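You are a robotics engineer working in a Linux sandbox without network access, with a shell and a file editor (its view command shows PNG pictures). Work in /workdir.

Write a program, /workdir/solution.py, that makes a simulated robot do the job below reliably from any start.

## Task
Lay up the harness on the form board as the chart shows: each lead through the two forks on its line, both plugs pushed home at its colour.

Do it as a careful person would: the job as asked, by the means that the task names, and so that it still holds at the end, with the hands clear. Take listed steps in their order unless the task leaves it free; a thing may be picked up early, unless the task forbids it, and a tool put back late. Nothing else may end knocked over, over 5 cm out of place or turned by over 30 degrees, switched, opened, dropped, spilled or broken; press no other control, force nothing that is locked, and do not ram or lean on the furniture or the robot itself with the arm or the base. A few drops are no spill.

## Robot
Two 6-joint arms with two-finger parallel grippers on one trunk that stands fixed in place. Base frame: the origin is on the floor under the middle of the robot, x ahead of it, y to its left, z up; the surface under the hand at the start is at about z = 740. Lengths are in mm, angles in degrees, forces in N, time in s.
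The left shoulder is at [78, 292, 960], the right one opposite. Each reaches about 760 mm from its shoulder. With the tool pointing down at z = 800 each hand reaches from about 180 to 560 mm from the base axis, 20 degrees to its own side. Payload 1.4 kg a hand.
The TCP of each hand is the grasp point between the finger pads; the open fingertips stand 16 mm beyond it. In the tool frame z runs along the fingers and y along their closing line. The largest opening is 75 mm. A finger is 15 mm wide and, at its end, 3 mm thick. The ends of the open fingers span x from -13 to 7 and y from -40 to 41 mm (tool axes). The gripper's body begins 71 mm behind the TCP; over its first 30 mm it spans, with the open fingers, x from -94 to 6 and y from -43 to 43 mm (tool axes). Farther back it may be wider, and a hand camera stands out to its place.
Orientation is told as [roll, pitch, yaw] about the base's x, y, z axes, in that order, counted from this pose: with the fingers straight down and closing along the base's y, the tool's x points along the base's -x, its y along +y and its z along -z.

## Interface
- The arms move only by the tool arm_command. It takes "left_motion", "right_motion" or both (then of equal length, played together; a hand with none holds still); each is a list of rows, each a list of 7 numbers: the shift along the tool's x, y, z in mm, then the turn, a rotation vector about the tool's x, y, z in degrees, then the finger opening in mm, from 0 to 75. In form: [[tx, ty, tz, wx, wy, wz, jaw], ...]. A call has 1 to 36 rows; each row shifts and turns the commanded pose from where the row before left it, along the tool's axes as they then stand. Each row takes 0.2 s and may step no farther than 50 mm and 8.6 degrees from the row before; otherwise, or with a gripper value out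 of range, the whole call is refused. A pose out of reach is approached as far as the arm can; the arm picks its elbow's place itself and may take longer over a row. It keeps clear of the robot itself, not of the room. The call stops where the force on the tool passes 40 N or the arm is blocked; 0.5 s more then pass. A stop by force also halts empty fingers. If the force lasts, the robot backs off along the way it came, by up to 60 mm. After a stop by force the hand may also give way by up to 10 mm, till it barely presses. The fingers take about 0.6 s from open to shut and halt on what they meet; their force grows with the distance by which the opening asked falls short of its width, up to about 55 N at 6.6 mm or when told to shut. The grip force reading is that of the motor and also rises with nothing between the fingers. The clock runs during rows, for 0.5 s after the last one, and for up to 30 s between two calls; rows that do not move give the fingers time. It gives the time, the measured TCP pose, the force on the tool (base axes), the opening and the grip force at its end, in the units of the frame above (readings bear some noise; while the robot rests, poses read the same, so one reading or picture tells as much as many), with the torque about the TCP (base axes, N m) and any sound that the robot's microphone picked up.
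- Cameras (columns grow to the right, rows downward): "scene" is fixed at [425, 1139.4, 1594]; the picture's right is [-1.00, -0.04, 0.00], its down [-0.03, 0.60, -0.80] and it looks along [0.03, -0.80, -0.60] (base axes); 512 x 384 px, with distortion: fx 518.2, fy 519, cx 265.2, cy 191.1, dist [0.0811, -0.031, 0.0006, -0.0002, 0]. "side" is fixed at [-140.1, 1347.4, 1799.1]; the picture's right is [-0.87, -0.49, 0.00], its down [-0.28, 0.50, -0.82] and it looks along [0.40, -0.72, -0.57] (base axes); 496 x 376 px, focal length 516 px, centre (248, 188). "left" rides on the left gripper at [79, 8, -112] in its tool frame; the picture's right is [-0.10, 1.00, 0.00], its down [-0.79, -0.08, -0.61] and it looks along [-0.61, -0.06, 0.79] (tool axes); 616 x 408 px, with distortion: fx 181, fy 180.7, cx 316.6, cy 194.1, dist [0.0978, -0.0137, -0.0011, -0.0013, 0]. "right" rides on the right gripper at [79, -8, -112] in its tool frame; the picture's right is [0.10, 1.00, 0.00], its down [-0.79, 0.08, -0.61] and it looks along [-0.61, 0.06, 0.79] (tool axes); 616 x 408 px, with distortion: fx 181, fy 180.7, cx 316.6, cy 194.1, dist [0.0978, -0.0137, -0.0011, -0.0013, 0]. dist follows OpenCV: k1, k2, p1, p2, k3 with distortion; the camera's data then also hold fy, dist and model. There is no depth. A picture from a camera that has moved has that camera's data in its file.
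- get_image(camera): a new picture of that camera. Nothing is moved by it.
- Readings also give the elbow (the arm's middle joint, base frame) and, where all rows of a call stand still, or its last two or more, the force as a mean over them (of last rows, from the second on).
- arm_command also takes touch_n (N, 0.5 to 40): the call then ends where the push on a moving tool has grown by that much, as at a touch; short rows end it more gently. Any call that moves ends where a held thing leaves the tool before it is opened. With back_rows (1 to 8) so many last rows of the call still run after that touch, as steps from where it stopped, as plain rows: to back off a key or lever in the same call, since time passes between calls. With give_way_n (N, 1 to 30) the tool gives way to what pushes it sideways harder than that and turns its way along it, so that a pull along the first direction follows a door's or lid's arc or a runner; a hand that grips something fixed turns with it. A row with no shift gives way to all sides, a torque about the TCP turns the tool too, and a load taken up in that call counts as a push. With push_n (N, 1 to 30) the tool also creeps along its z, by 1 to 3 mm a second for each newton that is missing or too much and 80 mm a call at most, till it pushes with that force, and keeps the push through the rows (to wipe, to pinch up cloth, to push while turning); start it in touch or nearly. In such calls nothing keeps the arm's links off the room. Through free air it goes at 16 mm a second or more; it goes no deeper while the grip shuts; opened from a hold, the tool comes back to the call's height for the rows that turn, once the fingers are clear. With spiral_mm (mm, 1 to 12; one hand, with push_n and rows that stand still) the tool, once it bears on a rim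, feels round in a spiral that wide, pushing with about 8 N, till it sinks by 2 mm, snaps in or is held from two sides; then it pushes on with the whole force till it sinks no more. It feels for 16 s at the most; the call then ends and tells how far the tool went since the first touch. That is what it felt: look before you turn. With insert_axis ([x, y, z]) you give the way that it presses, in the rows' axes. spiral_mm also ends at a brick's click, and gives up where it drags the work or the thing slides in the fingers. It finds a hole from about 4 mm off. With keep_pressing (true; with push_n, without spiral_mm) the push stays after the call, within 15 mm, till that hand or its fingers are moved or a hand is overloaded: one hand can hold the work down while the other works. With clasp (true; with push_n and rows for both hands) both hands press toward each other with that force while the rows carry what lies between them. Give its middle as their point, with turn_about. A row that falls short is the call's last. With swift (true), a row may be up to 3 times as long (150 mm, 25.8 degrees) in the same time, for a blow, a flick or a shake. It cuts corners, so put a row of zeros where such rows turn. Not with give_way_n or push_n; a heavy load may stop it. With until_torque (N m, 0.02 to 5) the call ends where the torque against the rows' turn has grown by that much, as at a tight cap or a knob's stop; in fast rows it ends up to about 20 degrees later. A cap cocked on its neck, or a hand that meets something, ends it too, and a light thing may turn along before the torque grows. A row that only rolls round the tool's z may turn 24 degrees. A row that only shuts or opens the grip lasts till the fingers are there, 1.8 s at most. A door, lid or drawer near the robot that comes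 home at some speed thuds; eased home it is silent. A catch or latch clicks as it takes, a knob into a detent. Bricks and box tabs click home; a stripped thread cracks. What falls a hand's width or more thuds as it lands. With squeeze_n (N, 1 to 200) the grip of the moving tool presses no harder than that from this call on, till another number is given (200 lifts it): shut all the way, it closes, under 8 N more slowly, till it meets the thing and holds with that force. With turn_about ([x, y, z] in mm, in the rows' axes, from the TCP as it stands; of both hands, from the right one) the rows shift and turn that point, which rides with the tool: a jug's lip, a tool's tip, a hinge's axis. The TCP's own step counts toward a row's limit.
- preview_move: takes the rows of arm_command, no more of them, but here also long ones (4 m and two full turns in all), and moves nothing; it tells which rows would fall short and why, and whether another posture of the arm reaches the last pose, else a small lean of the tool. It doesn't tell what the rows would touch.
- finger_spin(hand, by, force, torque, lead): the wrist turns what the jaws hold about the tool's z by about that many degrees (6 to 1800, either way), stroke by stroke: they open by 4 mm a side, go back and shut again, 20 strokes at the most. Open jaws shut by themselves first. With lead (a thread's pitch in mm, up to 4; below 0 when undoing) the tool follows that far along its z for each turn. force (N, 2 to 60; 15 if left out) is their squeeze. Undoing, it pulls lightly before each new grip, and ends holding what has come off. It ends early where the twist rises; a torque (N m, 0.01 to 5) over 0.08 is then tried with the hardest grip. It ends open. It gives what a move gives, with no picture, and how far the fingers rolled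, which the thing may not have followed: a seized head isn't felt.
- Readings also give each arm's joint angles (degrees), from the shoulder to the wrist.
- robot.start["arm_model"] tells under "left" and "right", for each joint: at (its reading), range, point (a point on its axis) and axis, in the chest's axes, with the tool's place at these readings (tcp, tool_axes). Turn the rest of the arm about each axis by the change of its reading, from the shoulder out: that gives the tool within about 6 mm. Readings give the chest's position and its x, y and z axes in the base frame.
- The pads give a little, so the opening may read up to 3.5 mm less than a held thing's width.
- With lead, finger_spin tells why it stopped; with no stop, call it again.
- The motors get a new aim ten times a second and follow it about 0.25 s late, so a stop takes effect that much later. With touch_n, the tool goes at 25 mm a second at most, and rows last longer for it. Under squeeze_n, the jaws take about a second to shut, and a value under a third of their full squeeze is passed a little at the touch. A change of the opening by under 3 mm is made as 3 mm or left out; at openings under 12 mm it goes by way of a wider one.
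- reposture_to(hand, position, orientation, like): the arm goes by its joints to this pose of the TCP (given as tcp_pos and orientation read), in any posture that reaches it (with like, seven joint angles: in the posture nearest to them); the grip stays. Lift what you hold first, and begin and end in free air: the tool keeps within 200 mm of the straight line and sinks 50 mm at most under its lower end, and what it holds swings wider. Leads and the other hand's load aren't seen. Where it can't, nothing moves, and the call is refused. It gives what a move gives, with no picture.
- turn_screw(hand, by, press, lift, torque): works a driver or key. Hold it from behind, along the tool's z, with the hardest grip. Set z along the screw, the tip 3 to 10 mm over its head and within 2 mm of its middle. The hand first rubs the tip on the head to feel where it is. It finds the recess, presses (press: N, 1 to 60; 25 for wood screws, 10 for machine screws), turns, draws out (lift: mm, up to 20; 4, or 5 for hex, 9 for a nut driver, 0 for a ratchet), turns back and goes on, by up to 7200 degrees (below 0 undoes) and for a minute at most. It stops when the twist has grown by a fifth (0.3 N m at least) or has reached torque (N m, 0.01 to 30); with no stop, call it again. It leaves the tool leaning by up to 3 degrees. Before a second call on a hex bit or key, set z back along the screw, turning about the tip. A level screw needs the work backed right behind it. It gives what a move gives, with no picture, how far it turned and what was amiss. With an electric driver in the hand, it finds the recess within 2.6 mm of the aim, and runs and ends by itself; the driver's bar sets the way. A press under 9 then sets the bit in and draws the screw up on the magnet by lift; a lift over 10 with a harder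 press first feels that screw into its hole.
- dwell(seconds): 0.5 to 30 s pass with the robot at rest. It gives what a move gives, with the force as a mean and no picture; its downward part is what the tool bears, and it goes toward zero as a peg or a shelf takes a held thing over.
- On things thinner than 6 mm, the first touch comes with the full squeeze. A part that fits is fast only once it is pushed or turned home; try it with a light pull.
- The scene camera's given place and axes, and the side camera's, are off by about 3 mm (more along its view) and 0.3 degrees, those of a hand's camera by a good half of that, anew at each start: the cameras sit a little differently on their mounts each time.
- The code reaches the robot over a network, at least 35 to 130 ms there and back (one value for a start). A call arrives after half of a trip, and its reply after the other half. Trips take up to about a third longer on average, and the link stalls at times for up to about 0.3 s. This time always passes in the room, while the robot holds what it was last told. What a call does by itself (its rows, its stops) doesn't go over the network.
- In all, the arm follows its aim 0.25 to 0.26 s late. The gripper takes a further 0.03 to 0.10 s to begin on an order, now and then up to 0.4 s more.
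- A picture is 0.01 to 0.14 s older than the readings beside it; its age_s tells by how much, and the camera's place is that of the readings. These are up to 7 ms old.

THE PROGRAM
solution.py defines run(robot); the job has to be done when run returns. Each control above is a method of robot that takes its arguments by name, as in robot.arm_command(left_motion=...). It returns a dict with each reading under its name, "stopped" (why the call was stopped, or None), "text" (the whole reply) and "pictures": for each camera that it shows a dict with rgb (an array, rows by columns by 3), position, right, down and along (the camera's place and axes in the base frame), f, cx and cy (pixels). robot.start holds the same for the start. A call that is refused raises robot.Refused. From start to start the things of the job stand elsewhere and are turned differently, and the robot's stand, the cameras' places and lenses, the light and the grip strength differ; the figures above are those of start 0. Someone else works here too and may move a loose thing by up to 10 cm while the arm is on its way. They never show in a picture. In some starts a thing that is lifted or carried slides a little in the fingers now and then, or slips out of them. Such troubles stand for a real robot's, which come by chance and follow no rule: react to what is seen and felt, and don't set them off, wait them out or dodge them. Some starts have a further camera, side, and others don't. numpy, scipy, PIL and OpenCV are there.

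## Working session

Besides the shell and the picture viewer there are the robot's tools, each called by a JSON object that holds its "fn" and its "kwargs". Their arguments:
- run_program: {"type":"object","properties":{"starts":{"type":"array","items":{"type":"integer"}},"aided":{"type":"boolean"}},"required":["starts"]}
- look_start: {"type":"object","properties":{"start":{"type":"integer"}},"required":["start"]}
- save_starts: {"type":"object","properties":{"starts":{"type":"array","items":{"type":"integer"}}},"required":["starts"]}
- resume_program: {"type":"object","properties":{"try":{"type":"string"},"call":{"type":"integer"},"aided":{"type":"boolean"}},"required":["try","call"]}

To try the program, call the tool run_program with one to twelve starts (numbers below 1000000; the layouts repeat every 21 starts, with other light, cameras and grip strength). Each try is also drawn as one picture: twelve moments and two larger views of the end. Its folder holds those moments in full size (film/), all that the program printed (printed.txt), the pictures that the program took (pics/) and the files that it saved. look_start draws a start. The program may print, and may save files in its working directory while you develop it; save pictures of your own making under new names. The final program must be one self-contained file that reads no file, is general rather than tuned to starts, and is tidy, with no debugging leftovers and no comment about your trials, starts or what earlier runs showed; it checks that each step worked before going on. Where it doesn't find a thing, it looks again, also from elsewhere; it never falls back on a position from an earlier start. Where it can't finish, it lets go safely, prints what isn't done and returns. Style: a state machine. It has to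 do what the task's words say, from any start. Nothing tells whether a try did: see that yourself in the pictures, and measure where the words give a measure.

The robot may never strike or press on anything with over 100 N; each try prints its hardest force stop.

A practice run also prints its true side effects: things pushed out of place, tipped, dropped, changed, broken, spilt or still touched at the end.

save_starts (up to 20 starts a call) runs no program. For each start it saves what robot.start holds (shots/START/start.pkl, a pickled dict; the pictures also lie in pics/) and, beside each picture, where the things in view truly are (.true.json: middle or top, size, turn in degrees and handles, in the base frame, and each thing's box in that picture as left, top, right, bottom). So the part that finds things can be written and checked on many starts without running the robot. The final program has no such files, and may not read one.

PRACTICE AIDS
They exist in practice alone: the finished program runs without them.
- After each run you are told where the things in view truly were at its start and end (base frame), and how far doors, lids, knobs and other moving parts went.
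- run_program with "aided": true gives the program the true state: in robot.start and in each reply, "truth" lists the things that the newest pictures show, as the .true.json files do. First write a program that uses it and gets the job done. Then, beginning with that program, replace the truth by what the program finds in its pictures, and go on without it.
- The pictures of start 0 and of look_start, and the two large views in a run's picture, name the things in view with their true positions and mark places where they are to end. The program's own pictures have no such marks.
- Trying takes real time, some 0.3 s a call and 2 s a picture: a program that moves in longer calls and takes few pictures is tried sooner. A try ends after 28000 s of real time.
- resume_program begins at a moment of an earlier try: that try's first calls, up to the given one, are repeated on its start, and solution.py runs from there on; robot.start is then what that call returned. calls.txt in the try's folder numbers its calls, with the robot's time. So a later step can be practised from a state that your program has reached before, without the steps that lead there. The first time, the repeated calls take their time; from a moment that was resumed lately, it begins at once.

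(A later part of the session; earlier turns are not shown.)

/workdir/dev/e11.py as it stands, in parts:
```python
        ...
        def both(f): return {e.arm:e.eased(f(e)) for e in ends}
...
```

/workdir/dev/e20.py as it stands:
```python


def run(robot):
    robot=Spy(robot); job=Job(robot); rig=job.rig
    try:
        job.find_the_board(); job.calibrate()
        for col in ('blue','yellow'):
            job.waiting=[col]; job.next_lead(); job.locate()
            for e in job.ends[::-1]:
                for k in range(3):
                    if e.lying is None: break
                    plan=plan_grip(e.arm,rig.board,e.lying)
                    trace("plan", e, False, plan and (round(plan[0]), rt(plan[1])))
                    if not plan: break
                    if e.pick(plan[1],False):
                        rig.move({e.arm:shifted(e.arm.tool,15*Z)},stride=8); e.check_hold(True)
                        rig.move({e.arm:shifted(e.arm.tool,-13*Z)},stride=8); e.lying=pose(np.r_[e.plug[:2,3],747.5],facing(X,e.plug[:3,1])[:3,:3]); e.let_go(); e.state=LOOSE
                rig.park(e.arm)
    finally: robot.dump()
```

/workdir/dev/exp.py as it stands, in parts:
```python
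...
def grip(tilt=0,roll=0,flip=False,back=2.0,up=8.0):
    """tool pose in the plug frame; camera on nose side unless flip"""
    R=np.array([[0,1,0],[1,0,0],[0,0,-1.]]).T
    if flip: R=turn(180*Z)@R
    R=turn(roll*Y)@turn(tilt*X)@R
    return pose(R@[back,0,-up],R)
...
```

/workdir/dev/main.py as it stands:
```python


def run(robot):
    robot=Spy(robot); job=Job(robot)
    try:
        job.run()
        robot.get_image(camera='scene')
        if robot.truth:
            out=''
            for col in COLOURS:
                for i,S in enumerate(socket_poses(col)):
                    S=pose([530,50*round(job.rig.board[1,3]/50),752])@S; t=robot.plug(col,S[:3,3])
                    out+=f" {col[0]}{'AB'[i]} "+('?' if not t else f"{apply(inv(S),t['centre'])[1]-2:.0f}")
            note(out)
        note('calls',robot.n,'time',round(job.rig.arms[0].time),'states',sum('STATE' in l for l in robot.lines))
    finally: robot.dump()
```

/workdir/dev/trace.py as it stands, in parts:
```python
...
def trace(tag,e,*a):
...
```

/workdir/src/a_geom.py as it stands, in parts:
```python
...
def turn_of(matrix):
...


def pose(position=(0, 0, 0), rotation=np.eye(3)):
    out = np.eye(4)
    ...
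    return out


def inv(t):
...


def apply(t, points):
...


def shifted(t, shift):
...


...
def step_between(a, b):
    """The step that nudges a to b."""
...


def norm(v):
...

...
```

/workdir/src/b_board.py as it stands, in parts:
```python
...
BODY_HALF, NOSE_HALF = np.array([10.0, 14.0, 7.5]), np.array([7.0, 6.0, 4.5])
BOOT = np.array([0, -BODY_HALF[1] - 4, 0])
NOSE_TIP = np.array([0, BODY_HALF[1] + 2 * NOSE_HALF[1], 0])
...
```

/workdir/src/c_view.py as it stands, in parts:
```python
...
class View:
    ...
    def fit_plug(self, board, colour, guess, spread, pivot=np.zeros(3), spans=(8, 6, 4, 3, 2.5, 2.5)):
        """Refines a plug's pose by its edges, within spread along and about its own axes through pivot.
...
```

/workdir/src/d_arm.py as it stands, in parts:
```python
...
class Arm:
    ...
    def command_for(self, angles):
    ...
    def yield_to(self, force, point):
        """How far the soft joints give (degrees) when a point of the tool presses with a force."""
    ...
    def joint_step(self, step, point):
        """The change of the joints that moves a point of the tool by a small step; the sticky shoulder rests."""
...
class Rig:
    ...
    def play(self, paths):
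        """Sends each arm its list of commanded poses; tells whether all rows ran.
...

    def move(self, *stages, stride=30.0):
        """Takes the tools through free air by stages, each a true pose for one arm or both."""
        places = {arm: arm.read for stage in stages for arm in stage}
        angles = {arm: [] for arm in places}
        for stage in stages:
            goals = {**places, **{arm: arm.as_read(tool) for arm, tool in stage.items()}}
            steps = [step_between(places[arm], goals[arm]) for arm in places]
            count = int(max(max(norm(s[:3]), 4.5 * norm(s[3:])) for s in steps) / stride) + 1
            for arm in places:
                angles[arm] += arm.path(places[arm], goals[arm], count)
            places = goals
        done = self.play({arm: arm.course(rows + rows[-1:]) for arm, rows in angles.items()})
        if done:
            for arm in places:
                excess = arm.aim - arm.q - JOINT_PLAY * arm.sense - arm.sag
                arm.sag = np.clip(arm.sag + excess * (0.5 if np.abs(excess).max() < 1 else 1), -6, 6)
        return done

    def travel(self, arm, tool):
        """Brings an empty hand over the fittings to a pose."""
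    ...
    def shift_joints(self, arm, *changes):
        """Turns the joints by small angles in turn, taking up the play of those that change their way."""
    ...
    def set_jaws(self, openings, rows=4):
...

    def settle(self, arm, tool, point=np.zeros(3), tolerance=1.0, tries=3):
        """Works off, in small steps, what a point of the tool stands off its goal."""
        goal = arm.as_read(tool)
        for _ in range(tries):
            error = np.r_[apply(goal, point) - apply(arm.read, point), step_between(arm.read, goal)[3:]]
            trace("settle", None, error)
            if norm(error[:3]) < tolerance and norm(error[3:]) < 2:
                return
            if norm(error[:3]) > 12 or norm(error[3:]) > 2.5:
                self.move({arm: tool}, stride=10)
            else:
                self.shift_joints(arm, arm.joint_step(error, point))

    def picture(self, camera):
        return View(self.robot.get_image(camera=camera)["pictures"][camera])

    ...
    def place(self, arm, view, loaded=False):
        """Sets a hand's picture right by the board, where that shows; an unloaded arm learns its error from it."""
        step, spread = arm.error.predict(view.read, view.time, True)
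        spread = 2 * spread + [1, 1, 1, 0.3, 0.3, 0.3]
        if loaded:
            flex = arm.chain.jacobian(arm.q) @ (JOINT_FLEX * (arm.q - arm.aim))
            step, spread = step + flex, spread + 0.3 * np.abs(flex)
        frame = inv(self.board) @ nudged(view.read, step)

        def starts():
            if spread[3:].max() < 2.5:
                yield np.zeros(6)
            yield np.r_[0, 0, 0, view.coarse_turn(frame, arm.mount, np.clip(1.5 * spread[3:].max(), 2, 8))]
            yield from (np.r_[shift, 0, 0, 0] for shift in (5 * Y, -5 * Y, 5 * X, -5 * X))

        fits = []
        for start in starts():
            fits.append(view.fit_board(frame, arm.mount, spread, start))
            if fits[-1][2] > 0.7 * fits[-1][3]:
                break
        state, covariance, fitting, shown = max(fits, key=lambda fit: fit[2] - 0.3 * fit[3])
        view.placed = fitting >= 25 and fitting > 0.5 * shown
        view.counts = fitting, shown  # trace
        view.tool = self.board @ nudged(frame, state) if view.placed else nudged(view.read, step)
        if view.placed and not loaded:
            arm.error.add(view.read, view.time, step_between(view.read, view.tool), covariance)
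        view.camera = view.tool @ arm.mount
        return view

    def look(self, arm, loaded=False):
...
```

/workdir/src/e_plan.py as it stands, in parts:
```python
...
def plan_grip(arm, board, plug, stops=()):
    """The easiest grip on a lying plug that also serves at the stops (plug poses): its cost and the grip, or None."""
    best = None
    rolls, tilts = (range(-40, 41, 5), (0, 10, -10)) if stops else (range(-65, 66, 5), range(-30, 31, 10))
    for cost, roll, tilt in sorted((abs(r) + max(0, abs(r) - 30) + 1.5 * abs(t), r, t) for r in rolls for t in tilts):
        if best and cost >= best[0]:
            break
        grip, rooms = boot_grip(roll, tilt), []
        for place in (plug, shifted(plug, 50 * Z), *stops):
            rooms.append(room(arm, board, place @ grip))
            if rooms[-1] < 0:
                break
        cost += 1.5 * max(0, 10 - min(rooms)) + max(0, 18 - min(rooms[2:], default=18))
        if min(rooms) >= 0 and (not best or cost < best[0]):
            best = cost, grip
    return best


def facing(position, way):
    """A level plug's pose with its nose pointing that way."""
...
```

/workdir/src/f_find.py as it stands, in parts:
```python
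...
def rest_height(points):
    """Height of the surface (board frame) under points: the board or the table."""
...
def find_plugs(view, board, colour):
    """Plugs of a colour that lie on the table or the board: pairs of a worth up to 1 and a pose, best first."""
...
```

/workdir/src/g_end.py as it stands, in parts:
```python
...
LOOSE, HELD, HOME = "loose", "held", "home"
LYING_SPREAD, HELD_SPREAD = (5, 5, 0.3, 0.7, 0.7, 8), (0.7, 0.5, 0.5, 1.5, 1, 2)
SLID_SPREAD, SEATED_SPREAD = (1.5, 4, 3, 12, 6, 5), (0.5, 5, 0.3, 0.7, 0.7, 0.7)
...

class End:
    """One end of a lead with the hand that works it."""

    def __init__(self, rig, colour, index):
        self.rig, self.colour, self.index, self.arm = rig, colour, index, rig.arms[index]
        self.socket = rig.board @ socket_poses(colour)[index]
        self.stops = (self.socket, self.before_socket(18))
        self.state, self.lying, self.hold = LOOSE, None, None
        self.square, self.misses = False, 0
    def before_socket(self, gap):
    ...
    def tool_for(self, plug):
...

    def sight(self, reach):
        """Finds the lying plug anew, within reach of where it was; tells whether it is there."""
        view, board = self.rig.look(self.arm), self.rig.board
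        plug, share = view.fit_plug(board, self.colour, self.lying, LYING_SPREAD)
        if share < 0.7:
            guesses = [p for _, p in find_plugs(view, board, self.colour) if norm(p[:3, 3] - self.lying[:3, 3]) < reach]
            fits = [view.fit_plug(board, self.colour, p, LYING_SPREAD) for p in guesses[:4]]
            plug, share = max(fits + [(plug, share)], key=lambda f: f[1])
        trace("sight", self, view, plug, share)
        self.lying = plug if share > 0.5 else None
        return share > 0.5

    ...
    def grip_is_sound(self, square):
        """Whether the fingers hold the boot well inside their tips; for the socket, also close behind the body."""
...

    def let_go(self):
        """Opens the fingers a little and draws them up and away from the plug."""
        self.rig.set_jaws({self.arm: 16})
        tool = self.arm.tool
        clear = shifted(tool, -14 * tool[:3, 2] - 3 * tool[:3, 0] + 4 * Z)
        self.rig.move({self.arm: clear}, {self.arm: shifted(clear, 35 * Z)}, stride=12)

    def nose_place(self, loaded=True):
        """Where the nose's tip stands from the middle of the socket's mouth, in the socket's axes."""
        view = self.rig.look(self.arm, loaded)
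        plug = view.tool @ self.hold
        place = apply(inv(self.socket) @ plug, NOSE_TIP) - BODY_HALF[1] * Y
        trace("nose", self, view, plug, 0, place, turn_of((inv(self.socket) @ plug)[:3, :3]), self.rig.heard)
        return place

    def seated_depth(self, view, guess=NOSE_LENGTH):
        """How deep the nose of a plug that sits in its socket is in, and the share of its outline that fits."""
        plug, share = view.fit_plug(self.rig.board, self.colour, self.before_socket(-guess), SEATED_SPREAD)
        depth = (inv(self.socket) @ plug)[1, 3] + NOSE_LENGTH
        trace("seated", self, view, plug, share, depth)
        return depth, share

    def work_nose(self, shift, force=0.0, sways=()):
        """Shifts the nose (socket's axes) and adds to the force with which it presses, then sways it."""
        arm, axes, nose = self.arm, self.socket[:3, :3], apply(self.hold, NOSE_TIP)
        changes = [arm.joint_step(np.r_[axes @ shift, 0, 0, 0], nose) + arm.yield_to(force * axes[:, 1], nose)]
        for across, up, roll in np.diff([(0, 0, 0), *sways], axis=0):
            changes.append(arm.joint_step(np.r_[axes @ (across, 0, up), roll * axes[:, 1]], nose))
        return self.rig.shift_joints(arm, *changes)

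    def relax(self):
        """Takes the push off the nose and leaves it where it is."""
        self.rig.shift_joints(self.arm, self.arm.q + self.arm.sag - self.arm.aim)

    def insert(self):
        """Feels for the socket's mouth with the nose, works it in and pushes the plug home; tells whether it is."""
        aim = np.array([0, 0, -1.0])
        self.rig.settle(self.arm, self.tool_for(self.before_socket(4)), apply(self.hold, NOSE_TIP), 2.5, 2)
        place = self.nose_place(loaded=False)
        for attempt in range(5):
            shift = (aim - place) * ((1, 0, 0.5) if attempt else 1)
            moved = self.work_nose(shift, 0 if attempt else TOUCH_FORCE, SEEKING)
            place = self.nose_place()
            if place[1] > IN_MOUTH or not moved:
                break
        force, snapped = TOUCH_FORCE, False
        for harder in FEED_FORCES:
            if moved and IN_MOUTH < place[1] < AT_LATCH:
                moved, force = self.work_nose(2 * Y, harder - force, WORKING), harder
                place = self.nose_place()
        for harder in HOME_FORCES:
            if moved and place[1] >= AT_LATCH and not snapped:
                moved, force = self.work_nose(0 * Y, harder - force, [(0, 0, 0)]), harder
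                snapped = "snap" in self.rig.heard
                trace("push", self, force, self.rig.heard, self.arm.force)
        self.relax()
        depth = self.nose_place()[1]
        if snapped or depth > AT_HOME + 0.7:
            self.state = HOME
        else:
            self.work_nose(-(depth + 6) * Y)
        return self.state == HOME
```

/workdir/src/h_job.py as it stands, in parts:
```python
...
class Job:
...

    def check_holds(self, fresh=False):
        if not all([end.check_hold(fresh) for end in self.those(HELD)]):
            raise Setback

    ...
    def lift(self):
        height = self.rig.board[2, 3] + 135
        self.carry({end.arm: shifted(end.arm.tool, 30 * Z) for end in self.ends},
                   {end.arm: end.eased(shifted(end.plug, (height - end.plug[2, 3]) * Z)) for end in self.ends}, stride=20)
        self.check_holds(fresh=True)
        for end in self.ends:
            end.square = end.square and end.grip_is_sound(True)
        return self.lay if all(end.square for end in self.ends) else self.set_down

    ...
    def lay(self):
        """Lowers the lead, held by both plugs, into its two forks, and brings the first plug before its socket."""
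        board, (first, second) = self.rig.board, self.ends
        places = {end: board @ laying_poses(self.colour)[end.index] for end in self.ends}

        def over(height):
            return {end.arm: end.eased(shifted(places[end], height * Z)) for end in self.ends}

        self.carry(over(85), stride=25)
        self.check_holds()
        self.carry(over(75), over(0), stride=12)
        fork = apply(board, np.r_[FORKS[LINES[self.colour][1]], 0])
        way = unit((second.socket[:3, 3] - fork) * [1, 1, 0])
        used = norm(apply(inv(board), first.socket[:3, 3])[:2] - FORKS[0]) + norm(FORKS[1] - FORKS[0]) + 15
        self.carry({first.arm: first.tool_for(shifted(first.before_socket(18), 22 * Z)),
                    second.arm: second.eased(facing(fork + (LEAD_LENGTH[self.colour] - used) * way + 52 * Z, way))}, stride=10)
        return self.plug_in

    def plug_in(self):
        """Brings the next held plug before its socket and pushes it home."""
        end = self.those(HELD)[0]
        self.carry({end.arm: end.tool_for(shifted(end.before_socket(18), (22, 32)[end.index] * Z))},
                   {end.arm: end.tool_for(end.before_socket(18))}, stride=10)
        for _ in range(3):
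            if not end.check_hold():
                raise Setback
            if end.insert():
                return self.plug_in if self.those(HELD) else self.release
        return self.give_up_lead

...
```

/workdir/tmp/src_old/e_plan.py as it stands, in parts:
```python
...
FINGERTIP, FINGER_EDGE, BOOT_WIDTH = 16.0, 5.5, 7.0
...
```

View /workdir/tmp/m.png

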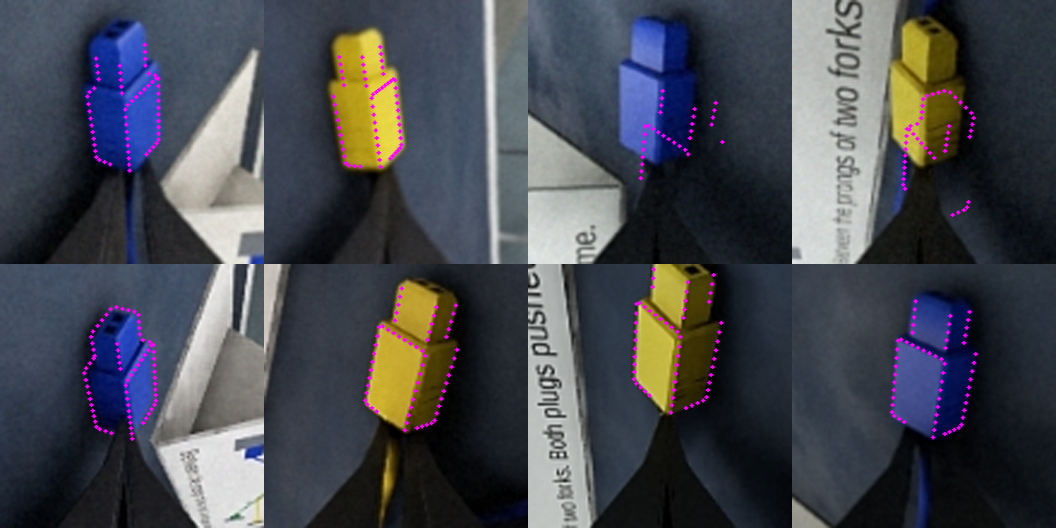

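```bash
cd /workdir; python3 - <<'E'
p='src/d_arm.py'; s=open(p).read()
a=s.index("    def settle(self"); b=s.index("    def picture(self")
s=s[:a]+s[b:]
s=s.replace('''    def move(self, *stages, stride=30.0):
        """Takes the tools through free air by stages, each a true pose for one arm or both."""''','''    def move(self, *stages, stride=30.0, touching=False):
        """Takes the tools through stages, each a true pose for one arm or both; in free air, notes how they sag."""''')
s=s.replace("        if done:\n            for arm in places:","        if done and not touching:\n            for arm in places:")
s=s.replace("        view.counts = fitting, shown  # trace\n","        view.doubt = np.sqrt(covariance[2, 2]) if view.placed else spread[2] / 2\n        view.counts = fitting, shown  # trace\n")
open(p,'w').write(s)

p='src/e_plan.py'; s=open(p).read()
s=s.replace('''    best = None
    rolls, tilts''','''    best, plug = None, shifted(plug, (board[2, 3] + rest_height(apply(inv(board), plug[:3, 3])) + BODY_HALF[2] - plug[2, 3]) * Z)
    rolls, tilts''')
open(p,'w').write(s)

p='src/g_end.py'; s=open(p).read()
a=s.index("LYING_SPREAD, HELD"); b=s.index("class End")
s=s[:a]+'''# How far a plug may be off its guess, along and about its own axes.
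GRIPPED_SPREAD, HELD_SPREAD = (2, 3, 2, 3, 3, 6), (0.5, 1.5, 0.7, 3, 1.5, 2)
SLID_SPREAD, SEATED_SPREAD = (1.5, 5, 3, 14, 10, 6), (0.5, 5, 0.3, 1.5, 0.7, 1)
WIDE_SPANS = (14, 11, 8, 6, 4, 3, 2.5, 2.5)
# How deep the nose is when it has found the socket's mouth, has reached the latch, and is home.
IN_MOUTH, AT_LATCH, AT_HOME = 1.2, 4.7, 10.3
TOUCH_FORCE, FEED_FORCES, HOME_FORCES = 2.0, (7, 9, 12), (27, 31, 34)
# Sways of a touching nose (across, up, roll): to find the mouth, and to work the nose into it.
SEEKING = np.array([(0, 7, 0), (0, -7, 0), (2.5, 7, 0), (-2.5, -7, 0), (0, 3, 0), (0, 0, 0)], float)
WORKING = np.array([(0, 0, 5), (0, 0, -5), (0, 0, 0)], float)


'''+s[b:]
a=s.index("    def sight(self"); b=s.index("    def let_go")
s=s[:a]+'''    def sight(self, reach=150):
        """Finds the lying plug anew, within reach of where it was; tells whether it is there."""
        view, board = self.rig.look(self.arm), self.rig.board
        spread = (5, 5, 0.5 + 1.5 * view.doubt, 1, 1, 8)
        plug, share = view.fit_plug(board, self.colour, self.lying, spread)
        if share < 0.8:
            guesses = [p for _, p in find_plugs(view, board, self.colour) if norm(p[:3, 3] - self.lying[:3, 3]) < reach]
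            fits = [view.fit_plug(board, self.colour, p, spread) for p in guesses[:4]]
            plug, share = max(fits + [(plug, share)], key=lambda f: f[1])
        trace("sight", self, view, plug, share, view.doubt)
        plug = self.arm.tool @ inv(view.tool) @ plug
        self.lying = facing(plug[:3, 3], plug[:3, 1]) if share > 0.55 else None
        return share > 0.55

    def pick(self, grip, square):
        """Takes the plug by its boot; tells whether the hand holds it. Breaks off if the plug has moved.

        The fingers come down behind the plug's body and close up to it. Where the hand leans, the lower one slides
        along the table till it is under the boot. A square grip is one that serves for the socket."""
        rig, arm, planned = self.rig, self.arm, self.lying
        slant, outward = abs(grip[0, 2]), np.sign(grip[0, 2]) * X
        scoop = np.clip(4 * slant - 1, 0, 1)

        def tool(ahead, out, height):
            return {arm: self.lying @ pose(ahead * Y + out * outward + (height + 5 * slant) * Z) @ grip}

        arm.jaw, short, press = 17, -8 * slant, -4 - 16 * slant
        for height in (70, 20)[int(norm((arm.tool - tool(-7, short, 40)[arm])[:3, 3]) < 40):]:
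            if not (rig.travel(arm, tool(-7, short, height)[arm]) and self.sight()):
                return False
            change = step_between(planned, self.lying)
            if norm(change[:3]) > 25 or abs(change[5]) > 12:
                return False
        for height in (14, 14, 3):
            off = step_between(arm.tool, tool(-7, short, height)[arm])[:3] @ self.lying[:3, :3]
            if (height < 10 or norm(off[:2]) > 2.5) and not rig.move(tool(-7, short, height), stride=6):
                return False
        trace("low", self, step_between(tool(-7, short, 3)[arm], arm.tool)[:3] @ self.lying[:3, :3])
        arm.jaw, middle = 13, short * scoop
        rig.move(tool(-7, middle, 3), tool(4 - 6 * scoop, middle, 2), tool(4 - 6 * scoop, middle, press),
                 tool(4 + 4 * scoop, 4 * scoop, press), stride=4, touching=True)
        rig.set_jaws({arm: 0})
        if self.measure_grip(grip, slant) and (self.sits_square() or not square):
            self.state, self.square = HELD, square
        else:
            self.let_go()
        return self.state == HELD

    def measure_grip(self, grip, slant):
        """Finds how the plug sits in the fingers that have just shut; tells whether they hold its boot."""
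        view = self.rig.look(self.arm, loaded=True)
        guess = shifted(self.lying, apply(view.tool @ inv(grip), BOOT) - apply(self.lying, BOOT))
        spread = GRIPPED_SPREAD + slant * np.array([0, 0, 0, 4, 10, 0])
        plug, share = view.fit_plug(self.rig.board, self.colour, guess, spread, BOOT, WIDE_SPANS)
        self.hold = inv(view.tool) @ plug
        trace("shut", self, view, plug, share, self.arm.force)
        return share > 0.5 and 4 < self.arm.width < 8.5 and apply(self.hold, BOOT)[2] < FINGERTIP + 1

    def sits_square(self):
        """Whether the fingers hold the whole boot, well inside their tips."""
        boot = apply(self.hold, BOOT)
        return self.arm.width > 6.1 and boot[0] < 5.5 and boot[2] < FINGERTIP - 1.5

    def follow(self, view):
        """Follows the plug's slipping in the fingers; tells whether it is still there."""
        guess, board = view.tool @ self.hold, self.rig.board
        plug, share = view.fit_plug(board, self.colour, guess, HELD_SPREAD, BOOT)
        if share < 0.7:
            slid, better = view.fit_plug(board, self.colour, guess, SLID_SPREAD, BOOT, WIDE_SPANS)
            if better > share + 0.15:
                plug, share = slid, better
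        if share > 0.55:
            self.hold = inv(view.tool) @ plug
        self.share = share  # trace
        return share > 0.3 and self.arm.width > 1.5

    def check_hold(self):
        view = self.rig.look(self.arm)
        if not self.follow(view):
            self.state, self.lying = LOOSE, None
        trace("hold", self, view, view.tool @ self.hold, self.share)
        return self.state == HELD

'''+s[b:]
a=s.index("    def nose_place(self"); b=s.index("    def seated_depth")
s=s[:a]+'''    def nose_place(self, loaded=True):
        """Where the nose's tip stands from the middle of the socket's mouth, in the socket's axes."""
        view = self.rig.look(self.arm, loaded)
        self.follow(view)
        plug = view.tool @ self.hold
        place = apply(inv(self.socket) @ plug, NOSE_TIP) - BODY_HALF[1] * Y
        trace("nose", self, view, plug, self.share, place, turn_of((inv(self.socket) @ plug)[:3, :3]), apply(self.hold, BOOT), self.arm.width)
        return place

'''+s[b:]
a=s.index("    def work_nose(self")
s=s[:a]+'''    def work_nose(self, shift, force=0.0, sways=()):
        """Shifts the nose (socket's axes) and adds to the force with which it presses, then sways it."""
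        arm, axes, nose = self.arm, self.socket[:3, :3], apply(self.hold, NOSE_TIP)
        changes = [arm.joint_step(np.r_[axes @ shift, 0, 0, 0], nose) + arm.yield_to(force * axes[:, 1], nose)]
        for across, up, roll in np.diff([(0, 0, 0), *sways], axis=0):
            changes.append(arm.joint_step(np.r_[axes @ (across, 0, up), roll * axes[:, 1]], nose))
        return self.rig.shift_joints(arm, *changes)

    def relax(self):
        """Takes the push off the nose and leaves it where it is."""
        self.rig.shift_joints(self.arm, self.arm.q + self.arm.sag - self.arm.aim)

    def feed(self):
        """Feels for the socket's mouth with the nose and works it in; tells whether it has reached the latch."""
        self.rig.move({self.arm: self.tool_for(self.before_socket(4))}, stride=6)
        place = self.nose_place(loaded=False)
        for attempt in range(4):
            moved = self.work_nose(-place * (1, not attempt, 0.7 if attempt else 1), TOUCH_FORCE * (not attempt), SEEKING)
            place = self.nose_place()
            if place[1] > IN_MOUTH or not moved or norm(place) > 9:
                break
        for count, more in enumerate(np.diff([TOUCH_FORCE, *FEED_FORCES])):
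            if moved and IN_MOUTH < place[1] < AT_LATCH and norm(place[::2]) < 4:
                moved = self.work_nose(2 * Y, more, WORKING * (1 + 0.4 * count))
                place = self.nose_place()
        return place[1] >= AT_LATCH and norm(place[::2]) < 4

    def push_home(self, force):
        """Pushes on the fed plug for a moment; tells whether it has snapped home."""
        arm = self.arm
        push = arm.yield_to(self.socket[:3, 1], apply(self.hold, NOSE_TIP))
        rest = arm.q + arm.sag + arm.joint_step(np.r_[6 * self.socket[:3, 1], 0, 0, 0], apply(self.hold, NOSE_TIP))
        forces = [*np.arange(12, force, 5), force, force, force, *np.arange(force - 6, 2, -6), 2, 2]
        self.rig.play({arm: [arm.command_for(rest + f * push) for f in forces]})
        trace("push", self, force, self.rig.heard, self.arm.force)
        return "snap" in self.rig.heard

    def insert(self):
        """Takes the plug from before its socket home, or back again; tells whether it is home."""
        if self.feed():
            for force in HOME_FORCES:
                snapped = self.push_home(force)
                place = self.nose_place()
                if snapped or place[1] > AT_HOME + 1:
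                    self.state = HOME
                    return True
                if place[1] < AT_LATCH or norm(place[::2]) > 4:
                    break
        self.relax()
        self.work_nose(-(self.nose_place()[1] + 8) * Y)
        return False


'''
open(p,'w').write(s)
p='src/h_job.py'; s=open(p).read()
s=s.replace("def check_holds(self, fresh=False):","def check_holds(self):").replace("check_hold(fresh)","check_hold()").replace("check_holds(fresh=True)","check_holds()").replace("end.grip_is_sound(True)","end.sits_square()")
open(p,'w').write(s)
E
sed -i 's/e.check_hold(True)/e.check_hold()/' dev/e20.py; bash dev/mk.sh dev/main.py
```

```text
(no output)
```

{"fn": "run_program", "kwargs": {"starts": [1,3,6,13,17], "aided": true}}

```text
start 1: the program ran to its end; ended at 507 s after 358 calls; force stops 0; side effects: none; picture: runs/022_start1/film.png
truly, at the start (base frame, mm): red lead middle [360.0, 209.0, 743.0]; red plug middle [366.0, 454.0, 747.0], turned -1.0 degrees; red plug middle [354.0, -36.0, 747.0], turned 179.0 degrees; blue lead middle [660.0, -74.0, 743.0]; blue plug middle [661.0, 233.0, 747.0], turned 0.0 degrees; blue plug middle [658.0, -381.0, 747.0], turned 180.0 degrees; yellow lead middle [749.0, 187.0, 743.0]; yellow plug middle [784.0, 482.0, 747.0], turned -7.0 degrees; yellow plug middle [713.0, -108.0, 747.0], turned 173.0 degrees; green lead middle [393.0, -187.0, 743.0]; green plug middle [384.0, 48.0, 747.0], turned 2.0 degrees; green plug middle [402.0, -422.0, 747.0], turned -178.0 degrees
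truly, at the end (base frame, mm): red lead middle [368.0, 186.0, 743.0]; red plug middle [363.0, 431.0, 747.0], turned 0.0 degrees; red plug middle [377.0, -58.0, 747.0], turned -176.0 degrees; blue lead middle [529.0, 44.0, 759.0]; blue plug middle [464.0, 308.0, 771.0], turned 0.0 degrees; blue plug middle [557.0, -218.0, 772.0], turned -178.0 degrees; yellow lead middle [512.0, 70.0, 763.0]; yellow plug middle [596.0, 308.0, 772.0], turned 0.0 degrees; yellow plug middle [504.0, -198.0, 773.0], turned 180.0 degrees; green lead middle [510.0, 102.0, 760.0]; green plug middle [508.0, 308.0, 772.0], turned -1.0 degrees; green plug middle [452.0, -87.0, 772.0], turned -180.0 degrees
Not done: the red lead.
 rA 123 rB -50 gA 0 gB -1 bA 0 bB -0 yA 0 yB -0
calls 358 time 507 states 42
real 1031

start 3: the program ran to its end; ended at 515 s after 362 calls; force stops 3, the hardest at 40 N; side effects: none; picture: runs/022_start3/film.png
truly, at the start (base frame, mm): red lead middle [370.0, 97.0, 743.0]; red plug middle [380.0, 342.0, 747.0], turned -2.0 degrees; red plug middle [360.0, -148.0, 747.0], turned 178.0 degrees; blue lead middle [733.0, -159.0, 743.0]; blue plug middle [768.0, 145.0, 747.0], turned -6.0 degrees; blue plug middle [688.0, -460.0, 747.0], turned 177.0 degrees; yellow lead middle [690.0, 5.0, 743.0]; yellow plug middle [666.0, 299.0, 747.0], turned 7.0 degrees; yellow plug middle [765.0, -273.0, 748.0], turned -146.0 degrees; green lead middle [389.0, -286.0, 743.0]; green plug middle [385.0, -50.0, 747.0], turned 1.0 degrees; green plug middle [392.0, -521.0, 747.0], turned -179.0 degrees
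truly, at the end (base frame, mm): red lead middle [541.0, -50.0, 758.0]; red plug middle [552.0, 158.0, 772.0], turned 1.0 degrees; red plug middle [619.0, -246.0, 759.0], turned -173.0 degrees; blue lead middle [736.0, -162.0, 743.0]; blue plug middle [784.0, 141.0, 747.0], turned -11.0 degrees; blue plug middle [696.0, -467.0, 747.0], turned 173.0 degrees; yellow lead middle [514.0, -75.0, 761.0]; yellow plug middle [596.0, 157.0, 772.0], turned 0.0 degrees; yellow plug middle [508.0, -335.0, 759.0], turned 169.0 degrees; green lead middle [504.0, -60.0, 761.0]; green plug middle [509.0, 157.0, 771.0], turned 2.0 degrees; green plug middle [452.0, -238.0, 772.0], turned -180.0 degrees
Not done: the red lead.
Not done: the blue lead.
Not done: the yellow lead.
 rA 0 rB -12 gA -1 gB -0 bA -17 bB 99 yA -1 yB -13
calls 362 time 515 states 39
real 1076

start 6: the program ran to its end; ended at 559 s after 390 calls; force stops 1, the hardest at 40 N; side effects: none; picture: runs/022_start6/film.png
truly, at the start (base frame, mm): red lead middle [355.0, 114.0, 743.0]; red plug middle [351.0, 359.0, 747.0], turned 1.0 degrees; red plug middle [359.0, -131.0, 747.0], turned -179.0 degrees; blue lead middle [703.0, -48.0, 743.0]; blue plug middle [729.0, 258.0, 747.0], turned -5.0 degrees; blue plug middle [678.0, -354.0, 747.0], turned 175.0 degrees; yellow lead middle [745.0, 137.0, 743.0]; yellow plug middle [740.0, 434.0, 747.0], turned 1.0 degrees; yellow plug middle [749.0, -160.0, 747.0], turned -179.0 degrees; green lead middle [387.0, -196.0, 743.0]; green plug middle [395.0, 39.0, 747.0], turned -2.0 degrees; green plug middle [380.0, -431.0, 747.0], turned 178.0 degrees
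truly, at the end (base frame, mm): red lead middle [539.0, 50.0, 758.0]; red plug middle [552.0, 258.0, 772.0], turned 0.0 degrees; red plug middle [606.0, -146.0, 759.0], turned 180.0 degrees; blue lead middle [541.0, -22.0, 759.0]; blue plug middle [464.0, 258.0, 772.0], turned 0.0 degrees; blue plug middle [596.0, -302.0, 759.0], turned -161.0 degrees; yellow lead middle [506.0, 16.0, 765.0]; yellow plug middle [596.0, 258.0, 772.0], turned -1.0 degrees; yellow plug middle [504.0, -248.0, 772.0], turned 180.0 degrees; green lead middle [510.0, 51.0, 762.0]; green plug middle [508.0, 258.0, 772.0], turned 0.0 degrees; green plug middle [452.0, -138.0, 772.0], turned -180.0 degrees
Not done: the red lead.
Not done: the blue lead.
 rA 0 rB -12 gA 0 gB -0 bA 0 bB 34 yA 0 yB -0
calls 390 time 559 states 48
real 1267

start 13: the program ran to its end; ended at 415 s after 311 calls; force stops 1, the hardest at 40 N; side effects: none; picture: runs/022_start13/film.png
truly, at the start (base frame, mm): red lead middle [384.0, 209.0, 743.0]; red plug middle [402.0, 454.0, 747.0], turned -4.0 degrees; red plug middle [365.0, -35.0, 747.0], turned 176.0 degrees; blue lead middle [745.0, -48.0, 743.0]; blue plug middle [758.0, 259.0, 747.0], turned -2.0 degrees; blue plug middle [732.0, -355.0, 747.0], turned 178.0 degrees; yellow lead middle [671.0, 187.0, 743.0]; yellow plug middle [618.0, 479.0, 747.0], turned 10.0 degrees; yellow plug middle [724.0, -106.0, 747.0], turned -170.0 degrees; green lead middle [404.0, -180.0, 743.0]; green plug middle [398.0, 55.0, 747.0], turned 2.0 degrees; green plug middle [411.0, -415.0, 747.0], turned -178.0 degrees
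truly, at the end (base frame, mm): red lead middle [389.0, 191.0, 743.0]; red plug middle [402.0, 435.0, 747.0], turned -3.0 degrees; red plug middle [381.0, -54.0, 747.0], turned -180.0 degrees; blue lead middle [529.0, -9.0, 759.0]; blue plug middle [464.0, 258.0, 772.0], turned 0.0 degrees; blue plug middle [557.0, -268.0, 772.0], turned -178.0 degrees; yellow lead middle [679.0, 167.0, 743.0]; yellow plug middle [624.0, 459.0, 747.0], turned 10.0 degrees; yellow plug middle [737.0, -124.0, 747.0], turned -168.0 degrees; green lead middle [510.0, 52.0, 761.0]; green plug middle [508.0, 258.0, 772.0], turned -1.0 degrees; green plug middle [452.0, -138.0, 772.0], turned -179.0 degrees
Not done: the red lead.
Not done: the yellow lead.
 rA 177 rB -104 gA 0 gB -0 bA 0 bB -0 yA 201 yB -124
calls 311 time 415 states 41
real 793

start 17: the program ran to its end; ended at 488 s after 343 calls; force stops 0; side effects: none; picture: runs/022_start17/film.png
truly, at the start (base frame, mm): red lead middle [353.0, 167.0, 743.0]; red plug middle [357.0, 412.0, 747.0], turned -1.0 degrees; red plug middle [349.0, -78.0, 747.0], turned 179.0 degrees; blue lead middle [757.0, -38.0, 743.0]; blue plug middle [795.0, 267.0, 747.0], turned -7.0 degrees; blue plug middle [719.0, -343.0, 747.0], turned 173.0 degrees; yellow lead middle [705.0, 202.0, 743.0]; yellow plug middle [696.0, 499.0, 747.0], turned 2.0 degrees; yellow plug middle [714.0, -95.0, 747.0], turned -178.0 degrees; green lead middle [391.0, -127.0, 743.0]; green plug middle [386.0, 109.0, 747.0], turned 1.0 degrees; green plug middle [396.0, -362.0, 747.0], turned -179.0 degrees
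truly, at the end (base frame, mm): red lead middle [364.0, 145.0, 743.0]; red plug middle [351.0, 389.0, 747.0], turned 1.0 degrees; red plug middle [379.0, -99.0, 747.0], turned 179.0 degrees; blue lead middle [538.0, 57.0, 758.0]; blue plug middle [464.0, 308.0, 772.0], turned 0.0 degrees; blue plug middle [575.0, -203.0, 759.0], turned -148.0 degrees; yellow lead middle [518.0, 31.0, 769.0]; yellow plug middle [596.0, 306.0, 773.0], turned 0.0 degrees; yellow plug middle [507.0, -257.0, 798.0], turned -176.0 degrees; green lead middle [509.0, 101.0, 760.0]; green plug middle [508.0, 308.0, 772.0], turned 1.0 degrees; green plug middle [451.0, -88.0, 772.0], turned -178.0 degrees
Not done: the red lead.
Not done: the blue lead.
Not done: the yellow lead.
 rA 81 rB -9 gA 0 gB -0 bA 0 bB -15 yA -2 yB 59
calls 343 time 488 states 42
real 1067
```

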